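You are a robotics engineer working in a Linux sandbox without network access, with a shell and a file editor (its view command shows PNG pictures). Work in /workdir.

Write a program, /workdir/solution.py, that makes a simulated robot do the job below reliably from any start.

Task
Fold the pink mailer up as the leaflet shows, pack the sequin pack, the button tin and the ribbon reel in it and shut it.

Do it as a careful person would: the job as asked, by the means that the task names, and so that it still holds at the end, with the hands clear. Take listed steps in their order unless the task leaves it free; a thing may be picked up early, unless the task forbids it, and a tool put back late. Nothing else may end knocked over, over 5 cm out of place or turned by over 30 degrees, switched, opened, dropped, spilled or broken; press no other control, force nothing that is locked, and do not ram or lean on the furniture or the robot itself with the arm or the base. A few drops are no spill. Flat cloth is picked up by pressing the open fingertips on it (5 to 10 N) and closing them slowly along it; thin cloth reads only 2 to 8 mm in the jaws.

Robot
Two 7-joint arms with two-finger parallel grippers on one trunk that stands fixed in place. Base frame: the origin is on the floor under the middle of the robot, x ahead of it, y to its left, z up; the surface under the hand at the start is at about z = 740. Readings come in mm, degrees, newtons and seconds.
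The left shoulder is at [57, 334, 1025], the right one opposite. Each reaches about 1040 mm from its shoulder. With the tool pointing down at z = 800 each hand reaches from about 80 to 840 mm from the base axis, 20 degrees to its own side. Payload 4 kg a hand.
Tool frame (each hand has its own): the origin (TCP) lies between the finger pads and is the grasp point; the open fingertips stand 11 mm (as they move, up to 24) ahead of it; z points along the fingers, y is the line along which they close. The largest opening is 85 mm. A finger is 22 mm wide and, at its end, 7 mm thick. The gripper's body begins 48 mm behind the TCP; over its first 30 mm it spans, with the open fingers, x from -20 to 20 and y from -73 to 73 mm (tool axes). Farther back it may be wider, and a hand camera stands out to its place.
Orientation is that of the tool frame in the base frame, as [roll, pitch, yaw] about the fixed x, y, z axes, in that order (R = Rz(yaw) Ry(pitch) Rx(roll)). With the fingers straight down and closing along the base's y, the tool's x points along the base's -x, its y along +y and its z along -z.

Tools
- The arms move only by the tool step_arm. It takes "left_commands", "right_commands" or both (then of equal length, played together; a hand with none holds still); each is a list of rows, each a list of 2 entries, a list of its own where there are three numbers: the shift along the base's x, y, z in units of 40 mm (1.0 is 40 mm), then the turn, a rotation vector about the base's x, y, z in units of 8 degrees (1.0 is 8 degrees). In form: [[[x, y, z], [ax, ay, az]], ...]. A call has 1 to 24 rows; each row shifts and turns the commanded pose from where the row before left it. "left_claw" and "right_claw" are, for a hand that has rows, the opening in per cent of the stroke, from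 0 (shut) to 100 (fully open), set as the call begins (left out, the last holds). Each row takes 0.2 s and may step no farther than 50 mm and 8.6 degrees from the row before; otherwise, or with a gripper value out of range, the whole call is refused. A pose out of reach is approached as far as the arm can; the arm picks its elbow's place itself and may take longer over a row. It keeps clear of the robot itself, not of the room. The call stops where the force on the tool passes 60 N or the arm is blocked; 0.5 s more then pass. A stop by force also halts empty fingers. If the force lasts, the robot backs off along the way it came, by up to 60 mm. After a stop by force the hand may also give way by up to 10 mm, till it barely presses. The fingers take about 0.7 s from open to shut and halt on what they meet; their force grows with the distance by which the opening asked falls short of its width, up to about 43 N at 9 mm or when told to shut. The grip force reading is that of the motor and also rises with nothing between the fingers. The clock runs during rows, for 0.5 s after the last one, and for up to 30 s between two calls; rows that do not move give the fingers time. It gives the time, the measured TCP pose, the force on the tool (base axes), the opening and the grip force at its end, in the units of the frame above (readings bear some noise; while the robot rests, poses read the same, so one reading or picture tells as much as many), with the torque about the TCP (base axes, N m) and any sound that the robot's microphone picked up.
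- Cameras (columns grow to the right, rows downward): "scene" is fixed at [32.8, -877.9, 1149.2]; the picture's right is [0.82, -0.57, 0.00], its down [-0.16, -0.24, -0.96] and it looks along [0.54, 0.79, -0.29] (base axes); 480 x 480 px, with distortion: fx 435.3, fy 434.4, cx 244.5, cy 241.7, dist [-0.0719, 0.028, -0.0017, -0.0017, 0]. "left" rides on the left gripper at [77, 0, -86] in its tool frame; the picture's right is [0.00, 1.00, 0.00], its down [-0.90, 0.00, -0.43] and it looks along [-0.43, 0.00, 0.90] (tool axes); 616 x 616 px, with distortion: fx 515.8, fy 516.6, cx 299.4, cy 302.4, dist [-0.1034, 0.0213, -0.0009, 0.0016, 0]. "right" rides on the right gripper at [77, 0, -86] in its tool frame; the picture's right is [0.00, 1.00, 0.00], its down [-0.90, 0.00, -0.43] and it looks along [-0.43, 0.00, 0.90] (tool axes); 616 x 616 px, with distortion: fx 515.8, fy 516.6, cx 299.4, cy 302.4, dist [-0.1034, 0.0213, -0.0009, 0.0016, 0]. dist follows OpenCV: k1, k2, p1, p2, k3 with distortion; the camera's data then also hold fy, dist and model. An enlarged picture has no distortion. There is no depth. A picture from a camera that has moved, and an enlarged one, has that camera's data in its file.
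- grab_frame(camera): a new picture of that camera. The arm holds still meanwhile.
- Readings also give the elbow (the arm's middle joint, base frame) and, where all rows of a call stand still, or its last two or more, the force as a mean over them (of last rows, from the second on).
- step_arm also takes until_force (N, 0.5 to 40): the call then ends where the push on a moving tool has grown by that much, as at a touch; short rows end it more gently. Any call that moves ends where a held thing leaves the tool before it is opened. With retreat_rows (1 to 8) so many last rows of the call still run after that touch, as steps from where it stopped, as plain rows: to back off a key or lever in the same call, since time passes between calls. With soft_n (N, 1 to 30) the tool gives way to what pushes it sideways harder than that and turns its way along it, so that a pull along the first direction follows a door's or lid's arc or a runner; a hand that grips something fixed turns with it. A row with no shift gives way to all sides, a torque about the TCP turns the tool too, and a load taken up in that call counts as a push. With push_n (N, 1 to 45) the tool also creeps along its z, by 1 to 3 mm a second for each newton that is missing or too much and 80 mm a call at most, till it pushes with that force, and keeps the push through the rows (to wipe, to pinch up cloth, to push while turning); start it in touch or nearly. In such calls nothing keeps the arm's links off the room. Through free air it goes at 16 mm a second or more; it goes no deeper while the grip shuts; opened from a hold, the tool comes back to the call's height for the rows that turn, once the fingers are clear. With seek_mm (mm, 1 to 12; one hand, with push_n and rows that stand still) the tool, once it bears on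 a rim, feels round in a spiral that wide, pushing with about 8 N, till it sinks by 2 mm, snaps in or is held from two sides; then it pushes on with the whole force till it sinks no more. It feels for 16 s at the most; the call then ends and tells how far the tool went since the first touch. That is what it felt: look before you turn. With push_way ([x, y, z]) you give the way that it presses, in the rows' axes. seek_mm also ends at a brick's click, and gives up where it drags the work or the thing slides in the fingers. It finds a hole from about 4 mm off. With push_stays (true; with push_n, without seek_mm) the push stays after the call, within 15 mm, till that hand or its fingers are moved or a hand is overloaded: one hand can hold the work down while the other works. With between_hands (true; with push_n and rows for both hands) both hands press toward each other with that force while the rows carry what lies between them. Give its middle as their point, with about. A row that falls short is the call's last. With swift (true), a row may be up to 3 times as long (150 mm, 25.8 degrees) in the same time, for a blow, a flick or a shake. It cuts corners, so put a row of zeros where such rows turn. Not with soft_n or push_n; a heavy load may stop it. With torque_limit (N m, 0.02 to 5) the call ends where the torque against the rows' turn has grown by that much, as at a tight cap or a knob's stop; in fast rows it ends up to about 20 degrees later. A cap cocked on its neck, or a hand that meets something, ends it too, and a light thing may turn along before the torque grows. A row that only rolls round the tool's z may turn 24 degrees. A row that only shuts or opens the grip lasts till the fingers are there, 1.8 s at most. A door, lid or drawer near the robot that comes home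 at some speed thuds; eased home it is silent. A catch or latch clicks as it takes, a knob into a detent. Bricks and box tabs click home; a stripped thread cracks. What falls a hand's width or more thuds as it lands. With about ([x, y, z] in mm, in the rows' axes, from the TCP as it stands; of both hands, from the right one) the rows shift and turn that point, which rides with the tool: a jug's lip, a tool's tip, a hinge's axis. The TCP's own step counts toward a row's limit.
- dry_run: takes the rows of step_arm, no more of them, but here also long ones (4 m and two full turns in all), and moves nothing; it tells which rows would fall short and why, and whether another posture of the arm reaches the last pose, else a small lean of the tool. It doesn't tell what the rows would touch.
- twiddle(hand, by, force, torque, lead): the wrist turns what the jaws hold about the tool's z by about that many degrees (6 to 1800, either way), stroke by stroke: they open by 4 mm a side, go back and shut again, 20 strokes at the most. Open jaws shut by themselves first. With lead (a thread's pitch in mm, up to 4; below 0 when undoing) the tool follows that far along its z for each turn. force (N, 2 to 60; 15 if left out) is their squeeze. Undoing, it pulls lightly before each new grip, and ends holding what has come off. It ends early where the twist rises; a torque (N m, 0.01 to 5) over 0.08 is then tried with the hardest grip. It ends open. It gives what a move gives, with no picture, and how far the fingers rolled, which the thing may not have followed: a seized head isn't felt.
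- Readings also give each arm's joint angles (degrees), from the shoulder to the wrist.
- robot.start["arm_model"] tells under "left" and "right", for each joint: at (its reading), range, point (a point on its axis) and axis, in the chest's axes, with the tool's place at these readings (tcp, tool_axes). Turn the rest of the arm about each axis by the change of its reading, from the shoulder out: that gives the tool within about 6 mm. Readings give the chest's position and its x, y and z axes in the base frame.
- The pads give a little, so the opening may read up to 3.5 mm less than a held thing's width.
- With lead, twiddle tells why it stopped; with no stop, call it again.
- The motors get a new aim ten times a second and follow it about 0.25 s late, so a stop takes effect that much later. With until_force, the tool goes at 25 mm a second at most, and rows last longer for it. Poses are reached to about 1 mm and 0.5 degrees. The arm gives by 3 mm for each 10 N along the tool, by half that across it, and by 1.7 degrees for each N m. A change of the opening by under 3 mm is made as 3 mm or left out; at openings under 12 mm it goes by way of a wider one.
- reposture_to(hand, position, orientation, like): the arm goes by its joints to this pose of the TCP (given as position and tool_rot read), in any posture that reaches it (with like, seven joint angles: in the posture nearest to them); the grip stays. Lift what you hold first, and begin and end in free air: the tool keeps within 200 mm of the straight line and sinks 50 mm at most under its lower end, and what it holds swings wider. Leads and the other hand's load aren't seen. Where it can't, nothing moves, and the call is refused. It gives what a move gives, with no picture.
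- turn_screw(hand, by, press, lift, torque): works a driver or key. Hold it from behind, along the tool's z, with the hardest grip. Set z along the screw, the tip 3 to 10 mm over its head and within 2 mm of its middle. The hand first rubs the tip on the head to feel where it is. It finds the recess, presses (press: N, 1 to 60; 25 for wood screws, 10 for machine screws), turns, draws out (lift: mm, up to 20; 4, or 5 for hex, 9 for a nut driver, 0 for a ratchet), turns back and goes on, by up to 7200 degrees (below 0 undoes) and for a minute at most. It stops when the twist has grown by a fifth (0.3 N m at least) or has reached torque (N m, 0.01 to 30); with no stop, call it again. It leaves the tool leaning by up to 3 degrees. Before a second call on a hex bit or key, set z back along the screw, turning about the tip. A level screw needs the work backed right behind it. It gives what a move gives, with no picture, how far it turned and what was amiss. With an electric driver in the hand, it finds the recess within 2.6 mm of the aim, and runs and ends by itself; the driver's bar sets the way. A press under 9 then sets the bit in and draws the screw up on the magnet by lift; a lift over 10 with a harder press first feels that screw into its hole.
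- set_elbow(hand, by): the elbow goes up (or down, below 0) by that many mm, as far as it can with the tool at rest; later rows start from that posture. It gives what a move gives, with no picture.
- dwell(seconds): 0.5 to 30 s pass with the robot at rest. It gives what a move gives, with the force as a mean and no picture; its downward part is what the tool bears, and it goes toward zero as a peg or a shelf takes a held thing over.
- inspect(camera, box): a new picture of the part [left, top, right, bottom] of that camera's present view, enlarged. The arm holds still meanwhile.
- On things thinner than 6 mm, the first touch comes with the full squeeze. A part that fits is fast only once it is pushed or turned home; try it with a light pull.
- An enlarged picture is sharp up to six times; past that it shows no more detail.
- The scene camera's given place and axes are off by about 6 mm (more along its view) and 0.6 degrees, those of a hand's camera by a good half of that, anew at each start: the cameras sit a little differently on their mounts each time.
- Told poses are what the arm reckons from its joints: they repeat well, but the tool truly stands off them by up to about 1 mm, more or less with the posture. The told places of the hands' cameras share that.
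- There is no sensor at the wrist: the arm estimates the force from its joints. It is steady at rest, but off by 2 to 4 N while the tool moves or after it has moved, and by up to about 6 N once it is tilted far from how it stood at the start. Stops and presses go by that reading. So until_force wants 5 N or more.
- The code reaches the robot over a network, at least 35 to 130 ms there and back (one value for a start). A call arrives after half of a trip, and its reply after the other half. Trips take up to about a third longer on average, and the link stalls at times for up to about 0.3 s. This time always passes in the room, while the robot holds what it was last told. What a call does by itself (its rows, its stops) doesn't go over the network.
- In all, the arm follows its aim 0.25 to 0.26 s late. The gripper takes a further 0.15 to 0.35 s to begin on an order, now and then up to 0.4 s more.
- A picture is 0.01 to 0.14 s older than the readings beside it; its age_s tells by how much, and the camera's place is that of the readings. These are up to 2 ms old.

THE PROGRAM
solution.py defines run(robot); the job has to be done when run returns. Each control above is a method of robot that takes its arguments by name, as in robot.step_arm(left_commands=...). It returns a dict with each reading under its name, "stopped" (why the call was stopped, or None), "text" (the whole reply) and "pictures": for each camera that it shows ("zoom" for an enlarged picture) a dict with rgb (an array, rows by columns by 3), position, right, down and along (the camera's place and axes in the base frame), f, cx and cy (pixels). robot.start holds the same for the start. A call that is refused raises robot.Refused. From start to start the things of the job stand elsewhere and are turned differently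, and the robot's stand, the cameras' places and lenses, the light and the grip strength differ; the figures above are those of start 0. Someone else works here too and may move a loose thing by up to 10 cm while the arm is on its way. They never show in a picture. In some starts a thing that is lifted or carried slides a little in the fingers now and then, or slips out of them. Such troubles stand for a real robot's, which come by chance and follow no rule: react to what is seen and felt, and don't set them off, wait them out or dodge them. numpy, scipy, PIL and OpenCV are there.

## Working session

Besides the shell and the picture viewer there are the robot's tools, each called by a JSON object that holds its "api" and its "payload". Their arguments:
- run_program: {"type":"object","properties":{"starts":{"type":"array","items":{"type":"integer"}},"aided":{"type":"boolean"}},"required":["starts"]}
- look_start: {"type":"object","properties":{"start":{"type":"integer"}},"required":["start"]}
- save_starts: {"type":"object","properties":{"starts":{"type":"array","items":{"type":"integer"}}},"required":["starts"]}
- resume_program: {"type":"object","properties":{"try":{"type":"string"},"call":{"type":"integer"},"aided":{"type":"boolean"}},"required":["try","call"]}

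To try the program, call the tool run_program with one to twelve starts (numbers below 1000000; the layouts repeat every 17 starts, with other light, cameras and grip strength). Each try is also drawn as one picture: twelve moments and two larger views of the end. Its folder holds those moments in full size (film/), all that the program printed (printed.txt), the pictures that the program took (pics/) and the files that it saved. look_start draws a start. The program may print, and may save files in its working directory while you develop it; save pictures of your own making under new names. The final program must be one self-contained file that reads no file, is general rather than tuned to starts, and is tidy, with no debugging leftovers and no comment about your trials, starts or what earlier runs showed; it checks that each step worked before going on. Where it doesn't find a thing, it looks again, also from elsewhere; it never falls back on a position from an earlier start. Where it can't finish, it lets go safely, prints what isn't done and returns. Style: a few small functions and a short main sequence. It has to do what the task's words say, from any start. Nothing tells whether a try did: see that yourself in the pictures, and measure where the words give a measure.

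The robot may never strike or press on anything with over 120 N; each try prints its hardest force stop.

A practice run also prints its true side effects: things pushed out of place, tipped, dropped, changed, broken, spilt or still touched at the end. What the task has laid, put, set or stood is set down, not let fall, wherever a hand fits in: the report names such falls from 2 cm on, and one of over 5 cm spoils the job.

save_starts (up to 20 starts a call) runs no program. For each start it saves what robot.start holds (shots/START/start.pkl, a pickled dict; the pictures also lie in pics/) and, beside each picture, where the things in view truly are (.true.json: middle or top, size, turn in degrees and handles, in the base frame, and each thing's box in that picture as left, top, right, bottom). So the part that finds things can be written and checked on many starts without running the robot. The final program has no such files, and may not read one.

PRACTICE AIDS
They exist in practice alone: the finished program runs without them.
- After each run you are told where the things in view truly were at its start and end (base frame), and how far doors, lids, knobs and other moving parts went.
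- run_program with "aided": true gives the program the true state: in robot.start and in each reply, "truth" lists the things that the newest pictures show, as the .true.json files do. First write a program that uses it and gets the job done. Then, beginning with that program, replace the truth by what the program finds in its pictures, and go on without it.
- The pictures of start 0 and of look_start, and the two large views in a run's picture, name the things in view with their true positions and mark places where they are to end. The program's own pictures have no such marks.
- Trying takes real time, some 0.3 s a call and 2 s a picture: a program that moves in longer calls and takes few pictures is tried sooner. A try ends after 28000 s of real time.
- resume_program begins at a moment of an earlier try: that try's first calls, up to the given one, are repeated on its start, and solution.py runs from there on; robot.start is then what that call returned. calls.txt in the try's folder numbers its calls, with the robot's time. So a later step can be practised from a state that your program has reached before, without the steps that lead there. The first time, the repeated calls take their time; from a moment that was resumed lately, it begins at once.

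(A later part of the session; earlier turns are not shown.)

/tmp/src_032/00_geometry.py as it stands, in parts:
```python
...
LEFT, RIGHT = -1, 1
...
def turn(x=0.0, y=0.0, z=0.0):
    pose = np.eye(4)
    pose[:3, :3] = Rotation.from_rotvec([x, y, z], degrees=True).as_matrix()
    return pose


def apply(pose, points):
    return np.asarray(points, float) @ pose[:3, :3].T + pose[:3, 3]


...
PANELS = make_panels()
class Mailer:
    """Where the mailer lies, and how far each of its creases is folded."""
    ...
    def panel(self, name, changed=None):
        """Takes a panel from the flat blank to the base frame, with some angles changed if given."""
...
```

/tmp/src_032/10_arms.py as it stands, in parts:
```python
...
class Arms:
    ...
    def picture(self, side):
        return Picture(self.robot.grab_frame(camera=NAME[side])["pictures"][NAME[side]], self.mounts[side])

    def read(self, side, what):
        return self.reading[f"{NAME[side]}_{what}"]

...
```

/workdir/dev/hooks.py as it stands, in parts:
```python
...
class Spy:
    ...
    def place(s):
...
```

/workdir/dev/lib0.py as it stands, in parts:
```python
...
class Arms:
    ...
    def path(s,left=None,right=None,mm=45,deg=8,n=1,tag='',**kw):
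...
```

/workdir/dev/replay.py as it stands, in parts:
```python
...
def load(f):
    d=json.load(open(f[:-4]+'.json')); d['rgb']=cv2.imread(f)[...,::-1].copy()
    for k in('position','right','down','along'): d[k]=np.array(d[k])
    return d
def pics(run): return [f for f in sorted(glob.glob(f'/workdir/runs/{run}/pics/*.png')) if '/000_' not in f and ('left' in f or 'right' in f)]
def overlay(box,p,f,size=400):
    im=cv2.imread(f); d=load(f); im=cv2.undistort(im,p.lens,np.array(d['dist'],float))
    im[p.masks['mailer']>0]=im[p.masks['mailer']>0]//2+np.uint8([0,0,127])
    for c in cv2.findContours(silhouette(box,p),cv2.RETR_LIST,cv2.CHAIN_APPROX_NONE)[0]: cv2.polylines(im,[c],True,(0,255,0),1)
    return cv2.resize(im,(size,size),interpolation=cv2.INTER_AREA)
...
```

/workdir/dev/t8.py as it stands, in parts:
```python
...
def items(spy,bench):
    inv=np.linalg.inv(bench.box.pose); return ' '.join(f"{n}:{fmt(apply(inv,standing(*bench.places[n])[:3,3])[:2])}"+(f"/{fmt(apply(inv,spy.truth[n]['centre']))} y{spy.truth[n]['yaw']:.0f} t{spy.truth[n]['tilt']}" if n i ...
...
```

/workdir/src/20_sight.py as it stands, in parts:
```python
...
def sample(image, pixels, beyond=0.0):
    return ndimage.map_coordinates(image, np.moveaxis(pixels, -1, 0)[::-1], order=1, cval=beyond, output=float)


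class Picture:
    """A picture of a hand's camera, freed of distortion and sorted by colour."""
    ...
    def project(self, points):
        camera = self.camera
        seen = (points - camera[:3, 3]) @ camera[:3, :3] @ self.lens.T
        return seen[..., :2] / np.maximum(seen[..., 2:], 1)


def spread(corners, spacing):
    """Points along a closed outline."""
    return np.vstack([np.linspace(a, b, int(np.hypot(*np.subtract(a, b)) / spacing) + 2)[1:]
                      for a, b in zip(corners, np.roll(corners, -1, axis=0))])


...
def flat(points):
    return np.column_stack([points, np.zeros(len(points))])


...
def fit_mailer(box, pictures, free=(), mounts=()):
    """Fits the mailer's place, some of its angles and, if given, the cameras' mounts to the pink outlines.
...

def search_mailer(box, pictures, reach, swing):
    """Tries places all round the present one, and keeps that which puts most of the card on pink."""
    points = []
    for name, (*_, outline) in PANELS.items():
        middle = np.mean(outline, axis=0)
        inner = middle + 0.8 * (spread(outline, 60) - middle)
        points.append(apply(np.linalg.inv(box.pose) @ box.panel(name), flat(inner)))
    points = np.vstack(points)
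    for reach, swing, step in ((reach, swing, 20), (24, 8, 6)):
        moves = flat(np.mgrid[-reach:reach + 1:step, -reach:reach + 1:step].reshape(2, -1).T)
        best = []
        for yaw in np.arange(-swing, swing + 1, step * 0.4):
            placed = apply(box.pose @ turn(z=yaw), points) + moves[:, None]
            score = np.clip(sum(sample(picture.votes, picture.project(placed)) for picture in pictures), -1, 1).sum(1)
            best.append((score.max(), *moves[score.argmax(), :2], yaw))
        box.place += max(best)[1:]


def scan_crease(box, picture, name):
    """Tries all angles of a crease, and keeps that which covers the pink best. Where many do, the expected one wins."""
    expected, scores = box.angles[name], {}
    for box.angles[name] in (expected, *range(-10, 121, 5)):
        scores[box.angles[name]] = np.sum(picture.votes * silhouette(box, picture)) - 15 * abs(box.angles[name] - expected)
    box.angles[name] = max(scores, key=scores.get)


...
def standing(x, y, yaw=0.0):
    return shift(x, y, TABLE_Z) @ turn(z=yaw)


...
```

```bash
cd /workdir; cat src/30_fold.py src/50_shut.py; ls runs/033_start49 runs/033_start49/pics | head -60; cat dev/replay.py
```

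```text
# ---------------------------------------------------------------- folding

REST_JOINTS = (-62, 46, -52, 97, -14, 68, 114)
FINGERTIP = np.array([(sx * x, sy * y, z) for x, y, z in ((11, 3.3, 0), (11, 7, -2), (7, 13, -8))
                      for sx in (-1, 1) for sy in (-1, 1)])


def resting(box, side):
    """Where a hand waits: at its own side, with its camera on the mailer."""
    return standing(*box.place[:2], -90) @ aim((side * 210, -15, 235), leaning(side, 50), UP)


def rest(arms, box, side, clear=0):
    """Draws the hand back along its fingers, takes it to its own side and puts the elbow back in place."""
    arms.move(side, arms.here(side) @ shift(z=-clear), resting(box, side))
    arms.move(side, resting(box, side), width=85)
    arms.settle(side, REST_JOINTS)


def verify(arms, box, side, least):
    """Rests a hand and sees with its camera that these creases are folded by at least these angles."""
    rest(arms, box, side)
    look(arms, box, side, *least)
    for name, angle in least.items():
        require(box.angles[name] >= angle, f"the {name} panel stands at only {box.angles[name]:.0f} degrees")


def see_in_place(arms, box, side, *creases):
    """Looks where the mailer lies now that the other hand holds it."""
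    before = box.place[:2].copy()
    look(arms, box, side, *creases)
    require(np.hypot(*(box.place[:2] - before)) < 15, "the mailer has moved")


def pin(arms, box, side, x, y, back, camera=FRONT):
    """Presses the card on the table with the shut fingertips."""
    def at(z):
        return box.aim((x, y, z), back, camera)
    arms.move(side, at(20) @ shift(z=-130), at(20), width=0)
    arms.move(side, at(-11), step=8)


def pin_floor(arms, box, side):
    pin(arms, box, side, side * 11, -3, leaning(side, 17, -0.06))


def ease_off(arms, side):
    arms.move(side, shift(z=35) @ arms.here(side), step=18)


def unpin(arms, box, side):
    ease_off(arms, side)
    rest(arms, box, side, 120)


def against(box, name, changed, spot, back, camera):
    """The pose in which the fingertips touch the outside of a panel."""
    panel = box.panel(name, changed)
    pose = box.aim((0, 0, 0), back, camera)
    outward = -panel[:3, 2]
    pose[:3, 3] = apply(panel, (*spot, 0)) + outward * np.max(FINGERTIP @ pose[:3, :3].T @ -outward)
    return pose


def pry(arms, box, side, spot, heading, way, camera):
    """Gets the fingertips under a flap that lies flat, and lifts its edge. The other hand pins the card.

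    The flap's edge faces toward `heading` at `spot`. One finger bears on the edge and lifts it by
    friction; the hand then rolls, so that the other finger, on the side `way`, gets below the edge.
    """
    span = 23
    hand = aim((11, way * span / 2, 0), UP, np.array([camera, 0, 0]))
    pinned = arms.tips(-side)[:2, 3]

    def at(inward, up, yaw=-4, roll=-2, lean=0):
        edge = box.pose @ shift(*spot) @ turn(z=heading) @ shift(-inward, -way * span / 2, up)
        return edge @ turn(z=way * yaw) @ turn(y=lean) @ turn(x=-way * roll) @ hand
    arms.move(side, at(-14, 110), at(-14, 20), width=span - 3.3)
    arms.move(side, at(-6, -1), step=10)
    arms.move(side, at(8, -1), step=5)
    arms.move(side, at(9, 11), step=6)
    arms.move(side, at(9, 11, -4, 21), at(7.5, 11, 4, 21), at(7.5, 17, 4, 21, 30), least=2)
    box.place[:2] += arms.tips(-side)[:2, 3] - pinned
    arms.move(side, at(9, 25, 4, 21, 30), at(14, 33, 4, 10, 30), at(26, 38, 0, 0, 30), step=6)


def raise_front(arms, box):
    """Folds the front wall well past upright and holds it there, since a crease springs back by two fifths."""
    pin(arms, box, LEFT, 22, 36, leaning(LEFT, 25, 0.1), -FRONT)
    see_in_place(arms, box, RIGHT, "front")
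    pry(arms, box, RIGHT, (32, -121), -90, 1, 1)
    arc = [against(box, "front", {"front": angle}, (np.interp(angle, (60, 120), (32, 48)), -104),
                   (0.1, -np.interp(angle, (60, 120), (0.55, 0.3)), 1), FRONT)
           for angle in (60, 75, 90, 105, 120, 135, 151)]
    arms.move(RIGHT, *arc, step=12)
    arms.wait(6)
    arms.move(RIGHT, *arc[:0:-1], step=20)
    box.angles["front"] = 85
    rest(arms, box, RIGHT, 120)
    unpin(arms, box, LEFT)
    verify(arms, box, RIGHT, {"front": 72})


def raise_handle(arms, box):
    """Lifts the lid's left wing, by which the lid and the back wall can then be taken."""
    pin(arms, box, RIGHT, 15, 192, leaning(RIGHT, 20, -0.2))
    see_in_place(arms, box, LEFT)
    pry(arms, box, LEFT, (-141, 192), 180, 1, -1)
    arms.move(LEFT, *[against(box, "left wing", {"left wing": angle}, (-124, 192), leaning(LEFT, 30), UP)
                      for angle in (65, 85, 100)], step=12)
    arms.wait(1)
    box.angles["left wing"] = 52
    rest(arms, box, LEFT, 70)
    unpin(arms, box, RIGHT)
    verify(arms, box, LEFT, {"left wing": 35})


def raise_back(arms, box):
    def holding(back, depth=0):
        panel = box.panel("left wing", {"back": back, "lid": 0, "left wing": np.interp(back, (0, 90, 150), (62, 0, -12))})
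        return panel @ aim((-111 + depth, 190, CARD / 2), (-1, 0, 0), -FRONT)
    look(arms, box, LEFT, "back", "left wing")
    start = box.angles["back"] if box.angles["back"] > 12 else 0
    if not start and box.angles["left wing"] < 35:
        raise_handle(arms, box)
    pin(arms, box, RIGHT, 148, 10, leaning(RIGHT, 40))
    see_in_place(arms, box, LEFT)
    arms.move(LEFT, holding(start, -130), holding(start, -60), width=50)
    arms.move(LEFT, holding(start), step=20)
    require(1.5 < arms.grip(LEFT, 0) < 6, "the lid's wing isn't between the fingers")
    arms.move(LEFT, *map(holding, np.linspace(start, 150, 16)[1:]), step=25)
    arms.wait(6)
    arms.move(LEFT, *map(holding, np.linspace(140, 85, 7)), step=25)
    arms.grip(LEFT, 30)
    box.angles.update({"back": 82, "left wing": 4})
    rest(arms, box, LEFT, 70)
    unpin(arms, box, RIGHT)
    verify(arms, box, LEFT, {"back": 70})


def sweep_ear(arms, box, side, wall):
    """Folds an ear in. It is pushed low down, where the push does not tip its wall."""
    ear, end = f"{NAME[side]} {wall} ear", 1 if wall == "back" else -1

    def at(angle, wall_angle):
        back = leaning(side, np.interp(angle, (30, 120), (45, 40)), np.interp(angle, (0, 120), (-0.15 - 0.1 * end, -0.25 * end)))
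        return against(box, ear, {ear: angle, wall: wall_angle}, (side * 138, end * 75), back, FRONT + 0.6 * UP)
    arc = [at(angle, np.interp(angle, (45, 143), (box.angles[wall], 86))) for angle in (-16, 5, 25, 45, 65, 85, 105, 125, 143)]
    behind = shift(*box.pose[:3, 1] * (11 + 6 * end) * end) @ arc[0]
    arms.move(side, shift(z=45) @ behind @ shift(z=-45), behind @ shift(z=-45), width=0)
    arms.move(side, behind, *arc, step=15)
    arms.wait(4)
    arms.move(side, at(125, 89), at(105, 92), at(85, 94), at(65, 94), step=15)
    arms.move(side, arms.here(side) @ shift(z=-70))
    box.angles[ear] = 82


def fold_ears(arms, box, side):
    ears = {wall: f"{NAME[side]} {wall} ear" for wall in ("front", "back")}
    pin_floor(arms, box, -side)
    see_in_place(arms, box, side, *ears.values())
    for wall, ear in ears.items():
        if box.angles[ear] < 70:
            sweep_ear(arms, box, side, wall)
    verify(arms, box, side, dict.fromkeys(ears.values(), 70))
    unpin(arms, box, -side)


def raise_side(arms, box, side):
    """Lifts the side flap by its end and presses it against the ears. It then stands about half way up."""
    outer = f"{NAME[side]} outer"
    pin_floor(arms, box, -side)
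    see_in_place(arms, box, side, outer)
    pry(arms, box, side, (side * 228.5, 0), 90 - side * 90, side, -1)
    arms.move(side, *[box.aim((side * x, 0, z), leaning(side, 40), UP) for x, z in ((200, 50), (182, 66), (158, 70))],
              *[against(box, outer, {outer: angle}, (side * x, 0), leaning(side, 40), UP) for angle, x in ((72, 150), (88, 145))], step=12)
    arms.wait(2)
    arms.move(side, box.aim((side * 230, 0, 50), leaning(side, 45), UP), box.aim((side * 265, 0, 85), leaning(side, 45), UP))
    box.angles[outer] = 46
    verify(arms, box, side, {outer: 32})
    unpin(arms, box, -side)
    arms.clicks = 0


def at_ears(box, side, x, z):
    return box.aim((side * x, 5, z), (0, -0.46, 1), FRONT)


def draw_ears(arms, box, side, by):
    """Pinches the tips of both ears and draws them down till the fingers bear on the floor.

    That turns the front and the back wall upright, by about a degree for each mm.
    """
    look(arms, box, -side)
    arms.move(side, at_ears(box, side, 98, 7.6 + by), step=20)
    arms.move(side, at_ears(box, side, 96, 7.6 + by), width=0, least=4)
    require(1.5 < arms.opening(side) < 7, "the ears aren't between the fingers")
    arms.move(side, at_ears(box, side, 96, 7), at_ears(box, side, 96, -3), step=4)


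def hold_ears(arms, box, side):
    """Holds the front and the back wall upright by their ears, so that the ears opposite fit under the side wall's fold."""
    arms.move(side, at_ears(box, side, 101, 90) @ shift(z=-60), at_ears(box, side, 101, 90), width=34)
    draw_ears(arms, box, side, 15)
    arms.move(side, at_ears(box, side, 96, 8), width=16, least=5)
    draw_ears(arms, box, side, 3.3)


def press_wall(arms, box, side):
    """Presses on the top of a rolled side wall."""
    def at(z):
        return box.aim((side * 96, -8, z), (0, -0.1, 1), np.array([-side, 0, 0.0]))
    arms.move(side, at(125), at(80), width=0)
    arms.move(side, at(52), step=6)


def astride(box, side, x, z, lean, width):
    """The hand over a side wall, with the tip of its outer finger at x and z."""
    return box.aim((side * x, -5, z), leaning(side, lean), FRONT) @ shift(y=side * width / 2)


def roll_side(arms, box, side):
    """Rolls the side flap over the ears, with one finger outside the wall and one inside.

    The inner fingertip keeps its distance from the fold until the flap is steep; sliding outward would bend that finger in.
    """
    def lead(width, *stations, **options):
        arms.move(side, *[astride(box, side, *station, width) for station in stations], width=width, **options)
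        require(arms.opening(side) < width + 5, "the side flap doesn't roll in")
    lead(44, (266, 95, 52), (260, 33, 52))
    lead(44, *[(x, z, 52) for x, z in ((222, 16), (203, 43), (177, 61), (149, 71))], step=14)
    lead(62, (128, 60, 52), (102, 55, 52), step=10)
    lead(62, (102, 49, 38), (102, 37, 30), (103, 21, 31), step=7)
    lead(48, (103, 17, 24), least=2)
    lead(37, (103, 14, -2))
    lead(34, (108, 14, -9))


def lock_side(arms, box, side):
    """Pinches the wall, with the inner finger rising so that the tabs ride over the floor, and draws them into their slots."""
    holding, held = arms.here(-side), arms.tips(-side)
    arms.move(side, astride(box, side, 100, 11, 1, 10), width=0, least=2)
    slid = (arms.tips(-side) - held)[:2, 3]
    box.place[:2] += box.pose[:2, 0] * (apply(np.linalg.inv(box.pose), arms.tips(side)[:3, 3])[0] - side * 95)
    arms.move_both({side: [astride(box, side, 100, 11, 0, 10)], -side: [shift(*slid) @ holding]}, least=3)
    require(7.5 < arms.opening(side) < 12, "the side wall doesn't close round the ears")
    arms.move(side, astride(box, side, 100, -6, 0, 10), step=3)
    arms.wait(2)
    arms.move(side, arms.tips(side), least=2)
    arms.grip(side, 30)
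    arms.move(side, shift(z=85) @ arms.here(side))


def close_side(arms, box, side):
    """Rolls a side wall in and presses its tabs home. The other hand holds the wall opposite, or else its ears."""
    wall, first = [f"{NAME[side]} {part}" for part in ("outer", "top", "inner")], box.angles[f"{NAME[-side]} inner"] < 45
    look(arms, box, side, *wall)
    (hold_ears if first else press_wall)(arms, box, -side)
    see_in_place(arms, box, side)
    if box.angles[wall[0]] < 80:
        box.angles.update(dict.fromkeys(wall, 90))
        roll_side(arms, box, side)
        lock_side(arms, box, side)
    press_wall(arms, box, side)
    arms.wait(1)
    unpin(arms, box, side)
    if first:
        arms.move(-side, at_ears(box, -side, 96, 9), width=34, least=4)
    unpin(arms, box, -side)
    require(arms.clicks, "the side wall's tabs haven't clicked home")
    box.angles.update({f"{NAME[side]} {part}": 90 for part in ("outer", "top", "inner", "front ear", "back ear")}, front=88, back=88)


# ---------------------------------------------------------------- shutting

def clamp_wall(arms, box, side):
    """Pinches a side wall and holds the tray down by it."""
    def at(z):
        return box.aim((side * 95, -15, z), (0, -0.1, 1), FRONT)
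    arms.move(side, at(130), at(85), width=32)
    arms.move(side, at(45), step=20)
    require(7.5 < arms.grip(side, 0) < 13, "the side wall isn't between the fingers")
    arms.move(side, at(39), step=6)


def pin_wall(arms, box, side):
    """Presses on the outer edge of a side wall, out of the way of the lid. The edge lies between the fingertips."""
    def at(x, z):
        return box.aim((side * x, -10, z), leaning(side, 42), FRONT)
    arms.move(side, at(150, 140), at(101, 72), width=6.5)
    arms.move(side, at(97, 67), at(92, 49), step=5)


def fold_wing(arms, box, side):
    """Sweeps a wing of the lid in. It is pushed low down, where the push does not tip the lid."""
    wing = f"{NAME[side]} wing"

    def at(angle):
        back = leaning(side, 58, np.interp(angle, (50, 150), (-0.05, -0.3)))
        return against(box, wing, {wing: angle}, (side * 120, 160), back, UP)
    arc = [at(angle) for angle in (-25, 0, 25, 50, 75, 100, 125, 150)]
    arms.move(side, arc[0] @ shift(z=-60), width=0)
    arms.move(side, *arc, step=14)
    arms.wait(5)
    arms.move(side, at(125), at(100), at(70), step=14)
    arms.move(side, arms.here(side) @ shift(z=-70))
    box.angles[wing] = 84


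def crease_tuck(arms, box, side):
    """Takes the tuck flap by its end and bends it forward."""
    def at(angle):
        return box.panel("tuck", {"tuck": angle}) @ aim((side * 62, 266, CARD / 2), (side, 0.45, 0), np.array([0, -1.0, 0]))
    away = shift(z=-70)
    start = at(box.angles["tuck"])
    arms.move(side, at(90) @ away @ away, start @ away @ away, start @ away, width=40)
    arms.move(side, start, step=20)
    require(1.5 < arms.grip(side, 0) < 6, "the tuck flap isn't between the fingers")
    arms.move(side, *map(at, np.linspace(box.angles["tuck"], 105, 5)[1:]))
    box.angles["tuck"] = 55
    arms.wait(1)
    arms.move(side, at(80), at(55))
    arms.grip(side, 30)
    arms.move(side, at(55) @ away, at(55) @ away @ away, at(90) @ away @ away)


def over_lid(box, side, name, y, changed, tilt, width):
    """The open hand over the lid's fold, one fingertip on the lid or on the tuck flap."""
    pose = box.aim((0, 0, 0), (0, -np.tan(np.radians(tilt)), 1), np.array([-side, 0, 0.0]))
    pose[:3, 3] = apply(box.panel(name, changed), (side * 20, y, 0))
    return pose @ shift(y=side * width / 2 * (-1 if name == "lid" else 1))


def lower_lid(arms, box, side):
    """One finger holds the tuck flap folded, the other leads the lid down and presses it home."""
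    def caged(lid, tuck):
        return over_lid(box, side, "tuck", 266, {"lid": lid, "tuck": tuck}, max(lid - 35, 0), 37)

    def pressing(lid, tilt):
        return over_lid(box, side, "lid", 206, {"lid": lid}, tilt, 85)
    start = box.angles["lid"]
    if start < 66:
        above = caged(start, 45) @ shift(z=-25)
        arms.move(side, above @ shift(x=-110), above, width=37)
        arms.move(side, *[caged(start, tuck) for tuck in (50, 70, 90, 112)], step=10)
        box.angles.update(lid=60, tuck=90)
        arms.move(side, *[caged(lid, 114) for lid in np.linspace(start, 60, 7)[1:]], step=12)
        arms.move(side, caged(66, 112), caged(72, 106), step=6)
    else:
        arms.move(side, shift(z=70) @ pressing(72, 15))
    arms.move(side, pressing(72, 15), width=85, least=3)
    arms.move(side, pressing(80, 0), pressing(93, 0), step=6)


def fold_lid_left(arms, box):
    """Folds the tuck flap and the left wing, while the right hand holds the tray."""
    clamp_wall(arms, box, RIGHT)
    see_in_place(arms, box, LEFT, "tuck")
    if box.angles["tuck"] < 40:
        crease_tuck(arms, box, LEFT)
        verify(arms, box, LEFT, {"tuck": 40})
    fold_wing(arms, box, LEFT)
    verify(arms, box, LEFT, {"left wing": 72})
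    arms.grip(RIGHT, 32)
    rest(arms, box, RIGHT, 90)


def shut_lid(arms, box):
    """Folds the right wing and lowers the lid, while the left hand holds the tray."""
    look(arms, box, RIGHT, "lid", "tuck")
    pin_wall(arms, box, LEFT)
    see_in_place(arms, box, RIGHT)
    if box.angles["right wing"] < 72:
        fold_wing(arms, box, RIGHT)
        verify(arms, box, RIGHT, {"right wing": 72})
    lower_lid(arms, box, RIGHT)
    box.angles.update(lid=90, tuck=90)
    arms.wait(3)
    unpin(arms, box, RIGHT)
    unpin(arms, box, LEFT)
    verify(arms, box, LEFT, {"lid": 85, "tuck": 78})
runs/033_start49:
calls.txt
film
film.png
log.txt
pics
printed.txt
solution.py
state_survey.pkl

runs/033_start49/pics:
000_left.json
000_left.png
000_right.json
000_right.png
000_scene.json
000_scene.png
004_left.json
004_left.png
005_right.json
005_right.png
008_left.json
008_left.png
009_right.json
009_right.png
011_left.json
011_left.png
012_right.json
012_right.png
023_left.json
023_left.png
024_right.json
024_right.png
026_left.json
026_left.png
027_right.json
027_right.png
030_left.json
030_left.png
031_right.json
031_right.png
044_left.json
044_left.png
045_right.json
045_right.png
047_left.json
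047_left.png
048_right.json
048_right.png
050_left.json
050_left.png
051_right.json
051_right.png
064_left.json
064_left.png
065_right.json
065_right.png
067_left.json
067_left.png
068_right.json
import sys,glob,json,cv2,numpy as np
exec(''.join(open(f).read() for f in sorted(glob.glob('/workdir/src/[0-9]*.py'))))
def load(f):
    d=json.load(open(f[:-4]+'.json')); d['rgb']=cv2.imread(f)[...,::-1].copy()
    for k in('position','right','down','along'): d[k]=np.array(d[k])
    return d
def pics(run): return [f for f in sorted(glob.glob(f'/workdir/runs/{run}/pics/*.png')) if '/000_' not in f and ('left' in f or 'right' in f)]
def overlay(box,p,f,size=400):
    im=cv2.imread(f); d=load(f); im=cv2.undistort(im,p.lens,np.array(d['dist'],float))
    im[p.masks['mailer']>0]=im[p.masks['mailer']>0]//2+np.uint8([0,0,127])
    for c in cv2.findContours(silhouette(box,p),cv2.RETR_LIST,cv2.CHAIN_APPROX_NONE)[0]: cv2.polylines(im,[c],True,(0,255,0),1)
    return cv2.resize(im,(size,size),interpolation=cv2.INTER_AREA)
def STATE(run): return ([*glob.glob(run+'/state_lay_ready.pkl'),run+'/state_begin_folding.pkl'])[0]
```

```bash
cd /workdir; cat > dev/s49.py <<'E'
exec(open('/workdir/dev/replay.py').read())
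run=sys.argv[1]
fs=pics(run)[:6]
mounts={LEFT:np.zeros(6),RIGHT:np.zeros(6)}
P=[Picture(load(f),mounts[LEFT if 'left' in f else RIGHT]) for f in fs]
box=Mailer(520,0,0)
search_mailer(box,P,260,180); print(box.place)
print(fit_mailer(box,P),box.place)
print(fit_mailer(box,P,mounts=list(mounts.values())),box.place,mounts)
ims=[overlay(box,p,f,480) for p,f in zip(P,fs)]
cv2.imwrite('/tmp/o.png',np.vstack([np.hstack(ims[:3]),np.hstack(ims[3:])]))
E
python3 dev/s49.py 033_start49
```

```text
[600.  -72.   24.8]
0.08234519104084322 [607.90836278 -75.59156188  25.96038419]
0.09437621202327084 [602.83223444 -66.82902318  23.50223647] {-1: array([-0.24115714, -0.87362864, -2.40514362, -0.05481654,  0.04606205,
        0.349465  ]), 1: array([ 8.23039388, -2.95063512,  7.83009635,  0.53734289,  0.18090723,
       -0.06325569])}
```

View /tmp/o.png

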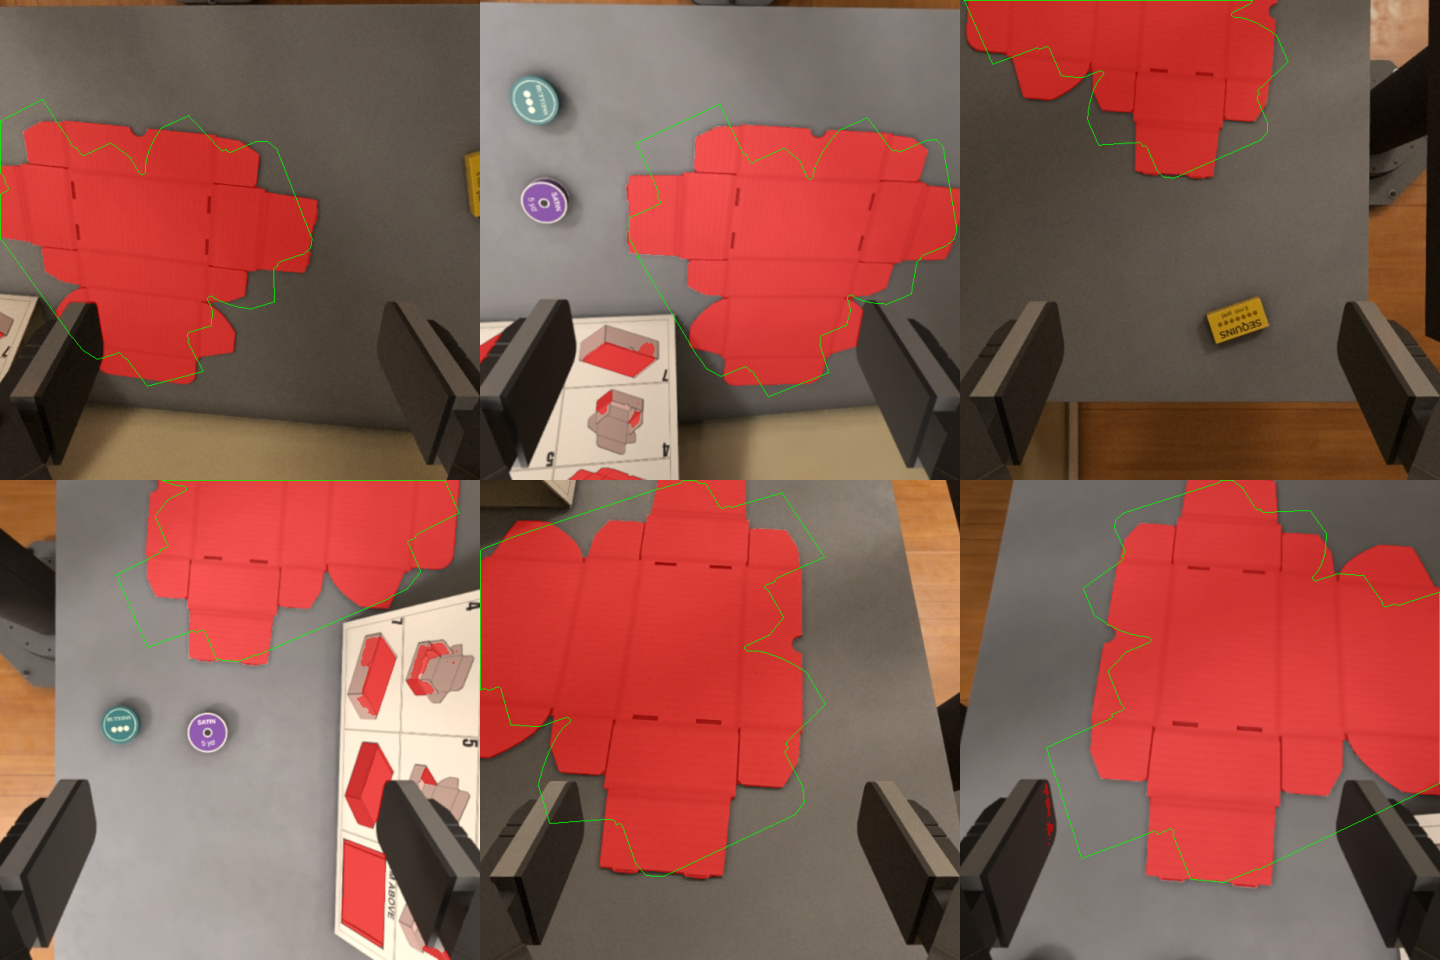

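```bash
cd /workdir; cat >> dev/s49.py <<'E'
box=Mailer(520,0,0)
for m in mounts.values(): m[:]=0
points = []
for name, (*_, outline) in PANELS.items():
    middle = np.mean(outline, axis=0)
    inner = middle + 0.8 * (spread(outline, 60) - middle)
    points.append(apply(np.linalg.inv(box.pose) @ box.panel(name), flat(inner)))
points = np.vstack(points); print(len(points))
reach,swing,step=260,180,20
moves = flat(np.mgrid[-reach:reach + 1:step, -reach:reach + 1:step].reshape(2, -1).T)
for yaw in np.arange(-swing, swing + 1, step * 0.4):
    placed = apply(box.pose @ turn(z=yaw), points) + moves[:, None]
    score = np.clip(sum(sample(picture.votes, picture.project(placed)) for picture in P), -1, 1).sum(1)
    print(yaw, round(score.max(),1), moves[score.argmax(), :2])
E
python3 dev/s49.py 033_start49; cat runs/033_start49/printed.txt | head -30
```

```text
[600.  -72.   24.8]
0.08234519104084322 [607.90836278 -75.59156188  25.96038419]
0.09437621202327084 [602.83223444 -66.82902318  23.50223647] {-1: array([-0.24115714, -0.87362864, -2.40514362, -0.05481654,  0.04606205,
        0.349465  ]), 1: array([ 8.23039388, -2.95063512,  7.83009635,  0.53734289,  0.18090723,
       -0.06325569])}
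150
-180.0 98.0 [80.  0.]
-172.0 91.2 [80.  0.]
-164.0 88.0 [80.  0.]
-156.0 86.6 [ 60. -20.]
-148.0 75.1 [ 60. -40.]
-140.0 74.0 [40.  0.]
-132.0 72.5 [60. 20.]
-124.0 84.6 [20. 40.]
-116.0 91.9 [20. 20.]
-108.0 105.5 [0. 0.]
-100.0 108.0 [0. 0.]
-92.0 111.0 [20.  0.]
-84.0 102.0 [ 20. -40.]
-76.0 95.8 [  0. -20.]
-68.0 90.0 [ 20. -40.]
-60.0 77.2 [ 60. -60.]
-52.0 69.6 [ 40. -80.]
-44.0 77.4 [20.  0.]
-36.0 84.0 [60.  0.]
-28.0 86.5 [ 80. -20.]
-20.0 88.2 [ 80. -20.]
-12.0 91.8 [ 80. -20.]
-4.0 98.0 [ 60. -40.]
4.0 104.7 [ 60. -60.]
12.0 106.0 [100. -60.]
20.0 105.0 [100. -80.]
28.0 112.7 [ 80. -60.]
36.0 108.0 [100. -60.]
44.0 98.9 [100. -60.]
52.0 88.0 [100. -80.]
60.0 80.0 [ 80. -60.]
68.0 69.0 [120. -40.]
76.0 65.2 [120. -60.]
84.0 62.0 [ 60. -20.]
92.0 63.8 [120.  20.]
100.0 65.3 [140.  20.]
108.0 72.0 [100.  20.]
116.0 89.2 [140.  40.]
124.0 92.9 [140.  40.]
132.0 101.1 [120.  20.]
140.0 108.0 [100.  40.]
148.0 105.0 [80. 60.]
156.0 104.0 [100.  60.]
164.0 109.9 [80. 40.]
172.0 97.6 [80. 20.]
180.0 98.0 [80.  0.]
Stopped, because the flat mailer can't be made out. Not done: find the mailer and the three things, lay the blank ready and raise the front wall, raise the back wall, fold the left ears, fold the right ears, raise the right wall, lock the right wall, raise the left wall, lock the left wall, pack the sequin pack, pack the button tin, pack the ribbon reel, fold the tuck flap and the left wing, shut the lid.
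```

```bash
cd /workdir; cat dev/ed.py; cat > /tmp/e.py <<'E'
exec(open('/workdir/dev/ed.py').read())
s=open('/workdir/src/20_sight.py').read()
a=s.index('def search_mailer'); b=s.index('def scan_crease')
new='''def search_mailer(box, pictures, reach, swing):
    """Tries places all round the present one, first in long steps, and keeps that which puts most of the card on pink."""
    blank = np.mgrid[-220.0:221:22, -110:290:22].reshape(2, -1).T
    points = np.vstack([apply(np.linalg.inv(box.pose) @ box.panel(name), (*point, 0)) for name, (*_, outline) in PANELS.items()
                        for point in blank if cv2.pointPolygonTest(np.float32(outline), point, False) > 0])

    def ranked(place, reach, swing, step):
        spots, best = place[:2] + np.mgrid[-reach:reach + 1:step, -reach:reach + 1:step].reshape(2, -1).T, []
        for yaw in place[2] + np.arange(-swing, swing + 1, step * 0.4):
            placed = apply(standing(0, 0, yaw), points) + flat(spots)[:, None]
            score = np.clip(sum(sample(picture.votes, picture.project(placed)) for picture in pictures), -1, 1).sum(1)
            best.append((score.max(), *spots[score.argmax()], yaw))
        return sorted(best, reverse=True)
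    box.place[:] = max(ranked(rough[1:], 20, 8, 5)[0] for rough in ranked(box.place, reach, swing, 20)[:6])[1:]


'''
open('/workdir/src/20_sight.py','w').write(s[:a]+new+s[b:])
E
python3 /tmp/e.py
cat > dev/vt12.py <<'E'
exec(open('/workdir/dev/replay.py').read())
import time,os
from multiprocessing import Pool
def one(run):
    fs=pics(run)[:6]
    if len(fs)<6: return
    mounts={LEFT:np.zeros(6),RIGHT:np.zeros(6)}
    P=[Picture(load(f),mounts[LEFT if 'left' in f else RIGHT]) for f in fs]
    box=Mailer(520,0,0)
    blank = np.mgrid[-220.0:221:22, -110:290:22].reshape(2, -1).T
    points = np.vstack([apply(np.linalg.inv(box.pose) @ box.panel(name), (*point, 0)) for name, (*_, outline) in PANELS.items()
                        for point in blank if cv2.pointPolygonTest(np.float32(outline), point, False) > 0])
    def ranked(place, reach, swing, step):
        spots, best = place[:2] + np.mgrid[-reach:reach + 1:step, -reach:reach + 1:step].reshape(2, -1).T, []
        for yaw in place[2] + np.arange(-swing, swing + 1, step * 0.4):
            placed = apply(standing(0, 0, yaw), points) + flat(spots)[:, None]
            score = np.clip(sum(sample(picture.votes, picture.project(placed)) for picture in P), -1, 1).sum(1)
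            best.append((score.max(), *spots[score.argmax()], yaw))
        return sorted(best, reverse=True)
    R=ranked(box.place,260,180,20)
    t=time.process_time()
    search_mailer(box,P,260,180); t=time.process_time()-t
    p0=box.place.copy()
    fit_mailer(box,P); sh=fit_mailer(box,P,mounts=list(mounts.values()))
    d=lambda y:abs((y-box.place[2]+180)%360-180)
    right=max(r[0] for r in R if d(r[3])<20); wrong=max(r[0] for r in R if d(r[3])>30)
    return run,len(points),round(right),round(wrong),np.round(p0-box.place,1),round(sh,2),round(t,1),box.place.round()
runs=[os.path.basename(r) for r in sorted(glob.glob('/workdir/runs/03[0-9]_*')+glob.glob('/workdir/runs/02[6-9]_*'))]
with Pool(6) as p:
    for r in p.map(one,runs): print(r)
E
nproc; time python3 dev/vt12.py
```

```text
def edit(p,*pairs):
    p='/workdir/src/'+p; s=open(p).read()
    for a,b in pairs:
        assert s.count(a)==1,(p,a,s.count(a)); s=s.replace(a,b)
    open(p,'w').write(s)
2
('026_start15', 261, 61, 59, array([-6.9, 28.2,  3.2]), np.float64(0.18), 3.5, array([732., 107., 121.]))
('027_start0', 261, 251, 200, array([ 3.8, -3.2, -1. ]), np.float64(0.96), 3.2, array([501., 138., -97.]))
('027_start1', 261, 258, 199, array([-0.2,  1.5,  0.5]), np.float64(0.96), 3.5, array([550.,  79., 165.]))
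('027_start11', 261, 249, 197, array([-0.8, -0.2, -1.1]), np.float64(0.96), 3.4, array([ 436.,   40., -103.]))
('027_start12', 261, 242, 199, array([-2.8,  1.8,  1.3]), np.float64(0.96), 3.3, array([488.,  88., 165.]))
('027_start13', 261, 254, 200, array([ 0.7,  4.9, -1.1]), np.float64(0.95), 3.3, array([ 449., -105.,  -99.]))
('027_start15', 261, 243, 199, array([ 0.4,  7.5, -2.1]), np.float64(0.95), 3.3, array([530.,  -2., -94.]))
('027_start4', 261, 247, 199, array([ 1.2, -0.4, -2.1]), np.float64(0.95), 3.4, array([564., -20., -78.]))
('027_start5', 261, 261, 203, array([ 1.4, -1.7,  0. ]), np.float64(0.96), 3.4, array([479., -63., -44.]))
('027_start7', 261, 245, 197, array([ 3.3, -2.4,  0.4]), np.float64(0.95), 3.4, array([597.,  57., 128.]))
('027_start8', 261, 261, 203, array([-3.3, -0.4,  1.3]), np.float64(0.96), 3.4, array([563.,  40.,  11.]))
('028_start1', 261, 258, 198, array([ 4.2,  1.6, -1.4]), np.float64(0.97), 3.4, array([551.,  78., 165.]))
('028_start15', 261, 243, 200, array([ 0.5,  7.6, -2. ]), np.float64(0.96), 3.7, array([529.,  -3., -94.]))
('028_start4', 261, 246, 199, array([ 1.1, -0.2, -2. ]), np.float64(0.95), 3.7, array([564., -20., -78.]))
('028_start8', 261, 261, 204, array([-3.2, -0.4,  1.3]), np.float64(0.95), 3.7, array([563.,  40.,  11.]))
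None
('030_start0', 261, 250, 200, array([ 3.9, -3. ,  1. ]), np.float64(0.95), 3.8, array([501., 138., -97.]))
('030_start10', 261, 247, 202, array([-0.8,  0.6,  1.1]), np.float64(0.96), 3.4, array([446., -31., -57.]))
('030_start2', 261, 251, 196, array([-1.9,  1.8, -0.5]), np.float64(0.93), 3.5, array([492., 138., -62.]))
('030_start3', 261, 253, 200, array([ 3.7, -3.2,  1.7]), np.float64(0.96), 3.4, array([386.,  38., -50.]))
('030_start6', 261, 259, 197, array([ 0.8, -2.1,  1.6]), np.float64(0.96), 3.8, array([ 459.,  122., -114.]))
('030_start9', 261, 252, 199, array([ 6.3,  4.1, -1.2]), np.float64(0.94), 3.4, array([ 519.,  136., -113.]))
('031_start0', 261, 250, 200, array([ 3.9, -3. ,  1. ]), np.float64(0.95), 3.5, array([501., 138., -97.]))
('031_start10', 261, 247, 202, array([-0.9,  0.5,  1.2]), np.float64(0.96), 3.4, array([446., -31., -57.]))
('031_start3', 261, 253, 200, array([-1.4, -3.2, -0.4]), np.float64(0.96), 3.8, array([386.,  38., -50.]))
('031_start5', 261, 261, 201, array([ 1.5, -1.3,  0.1]), np.float64(0.94), 3.6, array([479., -64., -44.]))
('031_start6', 261, 259, 197, array([ 0.4, -2.5,  1.7]), np.float64(0.96), 3.6, array([ 460.,  122., -114.]))
('031_start9', 261, 254, 196, array([ 1.2,  4.4, -1.1]), np.float64(0.94), 3.6, array([ 519.,  136., -113.]))
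('032_start18', 261, 258, 197, array([ 3.5, -0.7,  0.8]), np.float64(0.96), 3.6, array([552.,  76., 165.]))
('032_start21', 261, 254, 194, array([2.3, 0.5, 0.1]), np.float64(0.94), 3.6, array([563., -21., -78.]))
('032_start24', 261, 243, 192, array([ 4.2, -2.3,  0.5]), np.float64(0.96), 3.6, array([596.,  57., 128.]))
('032_start28', 261, 249, 193, array([ 1.2,  3. , -0.9]), np.float64(0.96), 3.9, array([ 434.,   42., -103.]))
('032_start29', 261, 255, 198, array([-1.8, -1.6,  1.1]), np.float64(0.97), 3.7, array([487.,  87., 165.]))
('032_start30', 261, 255, 199, array([ 2.9, -5.1, -1.2]), np.float64(0.95), 3.7, array([ 452., -105.,  -99.]))
('032_start31', 261, 261, 207, array([-1. ,  4.8,  1.8]), np.float64(0.95), 3.5, array([471.,  35., -60.]))
('032_start33', 261, 245, 201, array([-1.7,  3.6, -1.6]), np.float64(0.94), 3.5, array([ 512.,   91., -108.]))
('033_start29', 261, 255, 198, array([-1.8, -1.6,  1.1]), np.float64(0.97), 3.7, array([487.,  87., 165.]))
('033_start36', 261, 237, 193, array([-2.9, -3.9,  1.4]), np.float64(0.94), 3.5, array([493., 139., -61.]))
('033_start37', 261, 247, 207, array([-1.2,  1.2,  1.7]), np.float64(0.95), 3.5, array([386.,  39., -50.]))
('033_start40', 261, 253, 199, array([-2.2,  3.1, -2.3]), np.float64(0.96), 3.0, array([ 457.,  122., -114.]))
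('033_start42', 261, 250, 197, array([ 5.7, -0.3,  1.1]), np.float64(0.95), 3.4, array([564.,  40.,  11.]))
('033_start43', 261, 245, 191, array([1.2, 1.2, 0.7]), np.float64(0.93), 2.7, array([ 519.,  134., -113.]))
('033_start44', 261, 245, 202, array([-1.1, -2.5, -0.8]), np.float64(0.96), 3.6, array([446., -32., -57.]))
('033_start49', 261, 241, 198, array([ 0.4, -2.1,  2.1]), np.float64(0.94), 2.7, array([530.,  -3., -94.]))
real	3m50.406s
user	7m28.553s
sys	0m6.388s
```

```bash
cd /workdir; cat dev/t8.py; grep -n "STAGE\|FAILED\|SEEN\|ITEMS" runs/033_start37/log.txt | sed -n 1,200p | tail -40; grep -n "STAGE\|FAILED\|SEEN\|ITEMS" runs/033_start42/log.txt | tail -40
```

```text
# full job through the real main, with logging; works aided or not
import pickle,os,time
def tl(spy,box,tag):
    if 'pink mailer' in spy.fresh:
        e=box.place-spy.place(); e[2]=(e[2]+180)%360-180; A=spy.angles()
        log('  SEEN',fmt(box.place),'err',fmt(e,1),*[f"{short(n)}={box.angles[n]:.0f}/{A[n]:.0f}" for n in A if n in tag or 'pink mailer '+[k for k,v in TRUE.items() if v==n][0] in spy.fresh and abs(box.angles[n]-A[n])>11])
    else: log('  SEEN',fmt(box.place),*[f"{short(n)}={box.angles[n]:.0f}" for n in tag])
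def items(spy,bench):
    inv=np.linalg.inv(bench.box.pose); return ' '.join(f"{n}:{fmt(apply(inv,standing(*bench.places[n])[:3,3])[:2])}"+(f"/{fmt(apply(inv,spy.truth[n]['centre']))} y{spy.truth[n]['yaw']:.0f} t{spy.truth[n]['tilt']}" if n in spy.truth else '') for n in ITEMS if bench.places.get(n) is not None)
def look(arms,box,side,*c):
    try: real_look(arms,box,side,*c)
    finally:
        if 'pink mailer' in arms.robot.truth: arms.robot.save()
        tl(arms.robot,box,c)
real_run,real_insist,RealBench=run,insist,Bench
G={}
def Bench():
    G['bench']=RealBench(); G['spy'].box=G['bench'].box; return G['bench']
def insist(arms,box,step):
    spy=arms.robot; name=step.func.__name__+''.join(f' {a}' for a in step.args if isinstance(a,(int,str)))
    if G.get('skip'):
        if name!=G['skip']: return
        G['skip']=None; st=pickle.load(open(G['state'],'rb')); b=G['bench']
        b.room,b.places,box.place[:],box.angles=st['room'],st['places'],st['place'],st['angles']; arms.mounts=st['mounts']
    if name==G.get('stop'): G['skip']='never'; return
    b=G['bench']; pickle.dump(dict(room=b.room,places=b.places,place=box.place,angles=box.angles,mounts=arms.mounts),open(f"state_{name.replace(' ','_')}.pkl",'wb'))
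    log('STAGE',name,'after call',spy.n)
    def logged():
        try: return step()
        except Exception as e: log('FAILED',name,repr(e)); raise
    r=real_insist(arms,box,logged)
    if name.startswith(('pack','shut','begin','survey')): log('  ITEMS',items(spy,b))
    return r
def run(robot):
    G['spy']=spy=Spy(robot); spy.Refused=robot.Refused
    if os.path.exists('/workdir/dev/resume.txt') and robot.start['time']>1: exec(open('/workdir/dev/resume.txt').read())
    real_run(spy); log('END',spy.n,round(time.process_time()),'cpu s')
154:STAGE raise_side 1 after call 140
158:  SEEN 469,122,-88 err -0.4,0.5,-0.2 Ro=1/0
172:  SEEN 470,122,-88 err -0.4,0.7,-0.2 Ro=45/45
176:STAGE close_side 1 after call 159
178:  SEEN 469,122,-88 err -1.0,1.0,-0.2 Rt=-2/-0 Ri=2/1 Ro=46/45
181:  SEEN 469,122,-88 err -0.7,1.1,-0.1
187:  SEEN 469,122,-88 err -0.6,0.5,-0.1
192:  SEEN 470,123,-87 err -0.9,0.1,-0.2
219:STAGE raise_side -1 after call 197
223:  SEEN 471,122,-87 err 0.3,0.4,0.2 Lo=1/0
236:  SEEN 473,121,-87 err 0.2,0.6,0.4 Lo=45/44
241:STAGE close_side -1 after call 216
243:  SEEN 472,120,-87 err -0.0,-0.0,0.4 Lt=-2/0 Li=1/0 Lo=45/44
247:  SEEN 472,120,-87 err 0.4,0.4,0.1
273:STAGE pack sequin pack after call 245
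280:  SEEN 472,122,-87 err -1.3,1.0,-0.4
295:  SEEN 473,120,-87 err -0.5,-0.2,0.2
309:  SEEN 473,120,-87 err -0.2,-0.4,0.2
310:  ITEMS sequin pack:-4,33/-2,34,11 y-87 t0 button tin:502,-15/503,-15,8 y-92 t0 ribbon reel:304,-165/304,-166,8 y113 t0
311:STAGE pack button tin after call 283
326:  SEEN 473,120,-87 err -0.2,-0.2,0.2
335:FAILED pack button tin Failed("the button tin isn't in the tray")
347:  SEEN 473,120,-87 err -0.6,-0.1,0.3
361:  SEEN 474,120,-87 err -0.2,-0.3,0.3
375:  SEEN 473,120,-87 err -0.2,-0.7,0.2
376:  ITEMS sequin pack:-4,33/-2,34,11 y-87 t0 button tin:-51,-18/-56,-18,11 y-96 t0 ribbon reel:304,-165/304,-166,8 y113 t0
377:STAGE pack ribbon reel after call 352
384:  SEEN 473,120,-87 err -0.5,-0.3,0.3
398:  SEEN 473,120,-87 err -0.2,-0.7,0.2
399:  ITEMS sequin pack:-4,33/-2,34,11 y-87 t0 button tin:-52,-18/-56,-18,11 y-96 t0 ribbon reel:23,-21/23,-21,11 y156 t0
400:STAGE fold_lid_left after call 374
406:  SEEN 473,120,-86 err -0.0,0.4,0.4 tuck=0/0
420:  SEEN 473,123,-86 err -0.3,0.5,0.4 tuck=54/54
429:  SEEN 473,122,-86 err -0.6,0.7,0.3 Lw=82/80
434:STAGE shut_lid after call 404
436:  SEEN 473,122,-87 err -0.9,1.1,-0.3 lid=-2/-1 tuck=54/54
440:  SEEN 473,122,-87 err -0.5,1.0,-0.2
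450:  SEEN 473,120,-88 err -0.1,0.2,-0.5 Rw=78/87
469:  SEEN 472,117,-87 err -0.1,-0.5,-0.1 lid=91/91 tuck=90/88 Rw=78/89
470:  ITEMS sequin pack:-7,34/-2,34,11 y-87 t0 button tin:-54,-17/-56,-18,11 y-96 t0 ribbon reel:21,-20/23,-21,11 y156 t0
172:STAGE raise_side 1 after call 158
176:  SEEN 474,118,-88 err 1.5,-0.5,-0.0 Ro=1/0
190:  SEEN 475,118,-88 err 1.5,-0.2,-0.1 Ro=46/46
194:STAGE close_side 1 after call 177
196:  SEEN 474,118,-88 err 1.0,-0.4,0.1 Rt=-2/-0 Ri=2/1 Ro=45/45
199:  SEEN 474,118,-88 err 1.1,-0.1,-0.0
205:  SEEN 478,117,-87 err 1.7,-0.7,-0.0
210:  SEEN 478,118,-87 err 1.3,-0.4,0.0
236:STAGE raise_side -1 after call 214
240:  SEEN 479,117,-87 err 1.0,-0.1,0.1 Lo=0/0
253:  SEEN 480,117,-87 err 1.3,-0.4,0.2 Lo=43/43
258:STAGE close_side -1 after call 233
260:  SEEN 479,116,-87 err 1.4,-0.4,0.1 Lt=-3/-0 Li=1/1 Lo=44/42
264:  SEEN 479,116,-87 err 1.1,-0.2,0.2
290:STAGE pack sequin pack after call 262
297:  SEEN 480,118,-87 err 1.4,-0.1,-0.1
312:  SEEN 480,117,-87 err 1.1,-0.7,0.3
326:  SEEN 480,117,-87 err 1.0,-0.8,0.3
327:  ITEMS sequin pack:-2,35/-1,35,11 y94 t0 button tin:253,-160/256,-160,8 y2 t0 ribbon reel:551,-66/552,-67,8 y-155 t0
328:STAGE pack button tin after call 300
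343:  SEEN 480,117,-87 err 0.9,-0.8,0.3
344:FAILED pack button tin Failed("the button tin isn't in the tray")
359:  SEEN 480,117,-87 err 0.8,-1.0,0.4
373:  SEEN 480,117,-87 err 1.2,-0.6,0.3
387:  SEEN 480,117,-87 err 1.2,-0.7,0.3
388:  ITEMS sequin pack:-2,35/-1,35,11 y94 t0 button tin:-50,-16/-56,-19,11 y65 t0 ribbon reel:552,-66/552,-67,8 y-155 t0
389:STAGE pack ribbon reel after call 363
396:  SEEN 480,117,-87 err 0.9,-1.1,0.4
410:  SEEN 480,117,-86 err 1.2,-0.6,0.3
411:  ITEMS sequin pack:-2,35/-0,35,11 y94 t0 button tin:-49,-16/-56,-18,11 y65 t0 ribbon reel:23,-21/23,-22,11 y-151 t0
412:STAGE fold_lid_left after call 385
418:  SEEN 480,118,-86 err 1.3,-0.3,0.4 tuck=-0/0
432:  SEEN 481,119,-86 err 1.7,-0.3,0.4 tuck=54/54
441:  SEEN 481,119,-87 err 0.9,-0.5,0.3 Lw=84/82
446:STAGE shut_lid after call 415
448:  SEEN 481,119,-87 err 1.6,0.3,-0.1 lid=-2/-1 tuck=54/54
452:  SEEN 482,117,-87 err 1.4,0.0,-0.2
462:  SEEN 482,116,-87 err 2.1,0.0,-0.3 Rw=79/87
481:  SEEN 481,114,-87 err 0.6,-0.7,-0.1 lid=91/91 tuck=90/88
482:  ITEMS sequin pack:-6,34/-1,35,11 y93 t0 button tin:-53,-17/-56,-18,11 y65 t0 ribbon reel:20,-22/23,-22,11 y-151 t0
```

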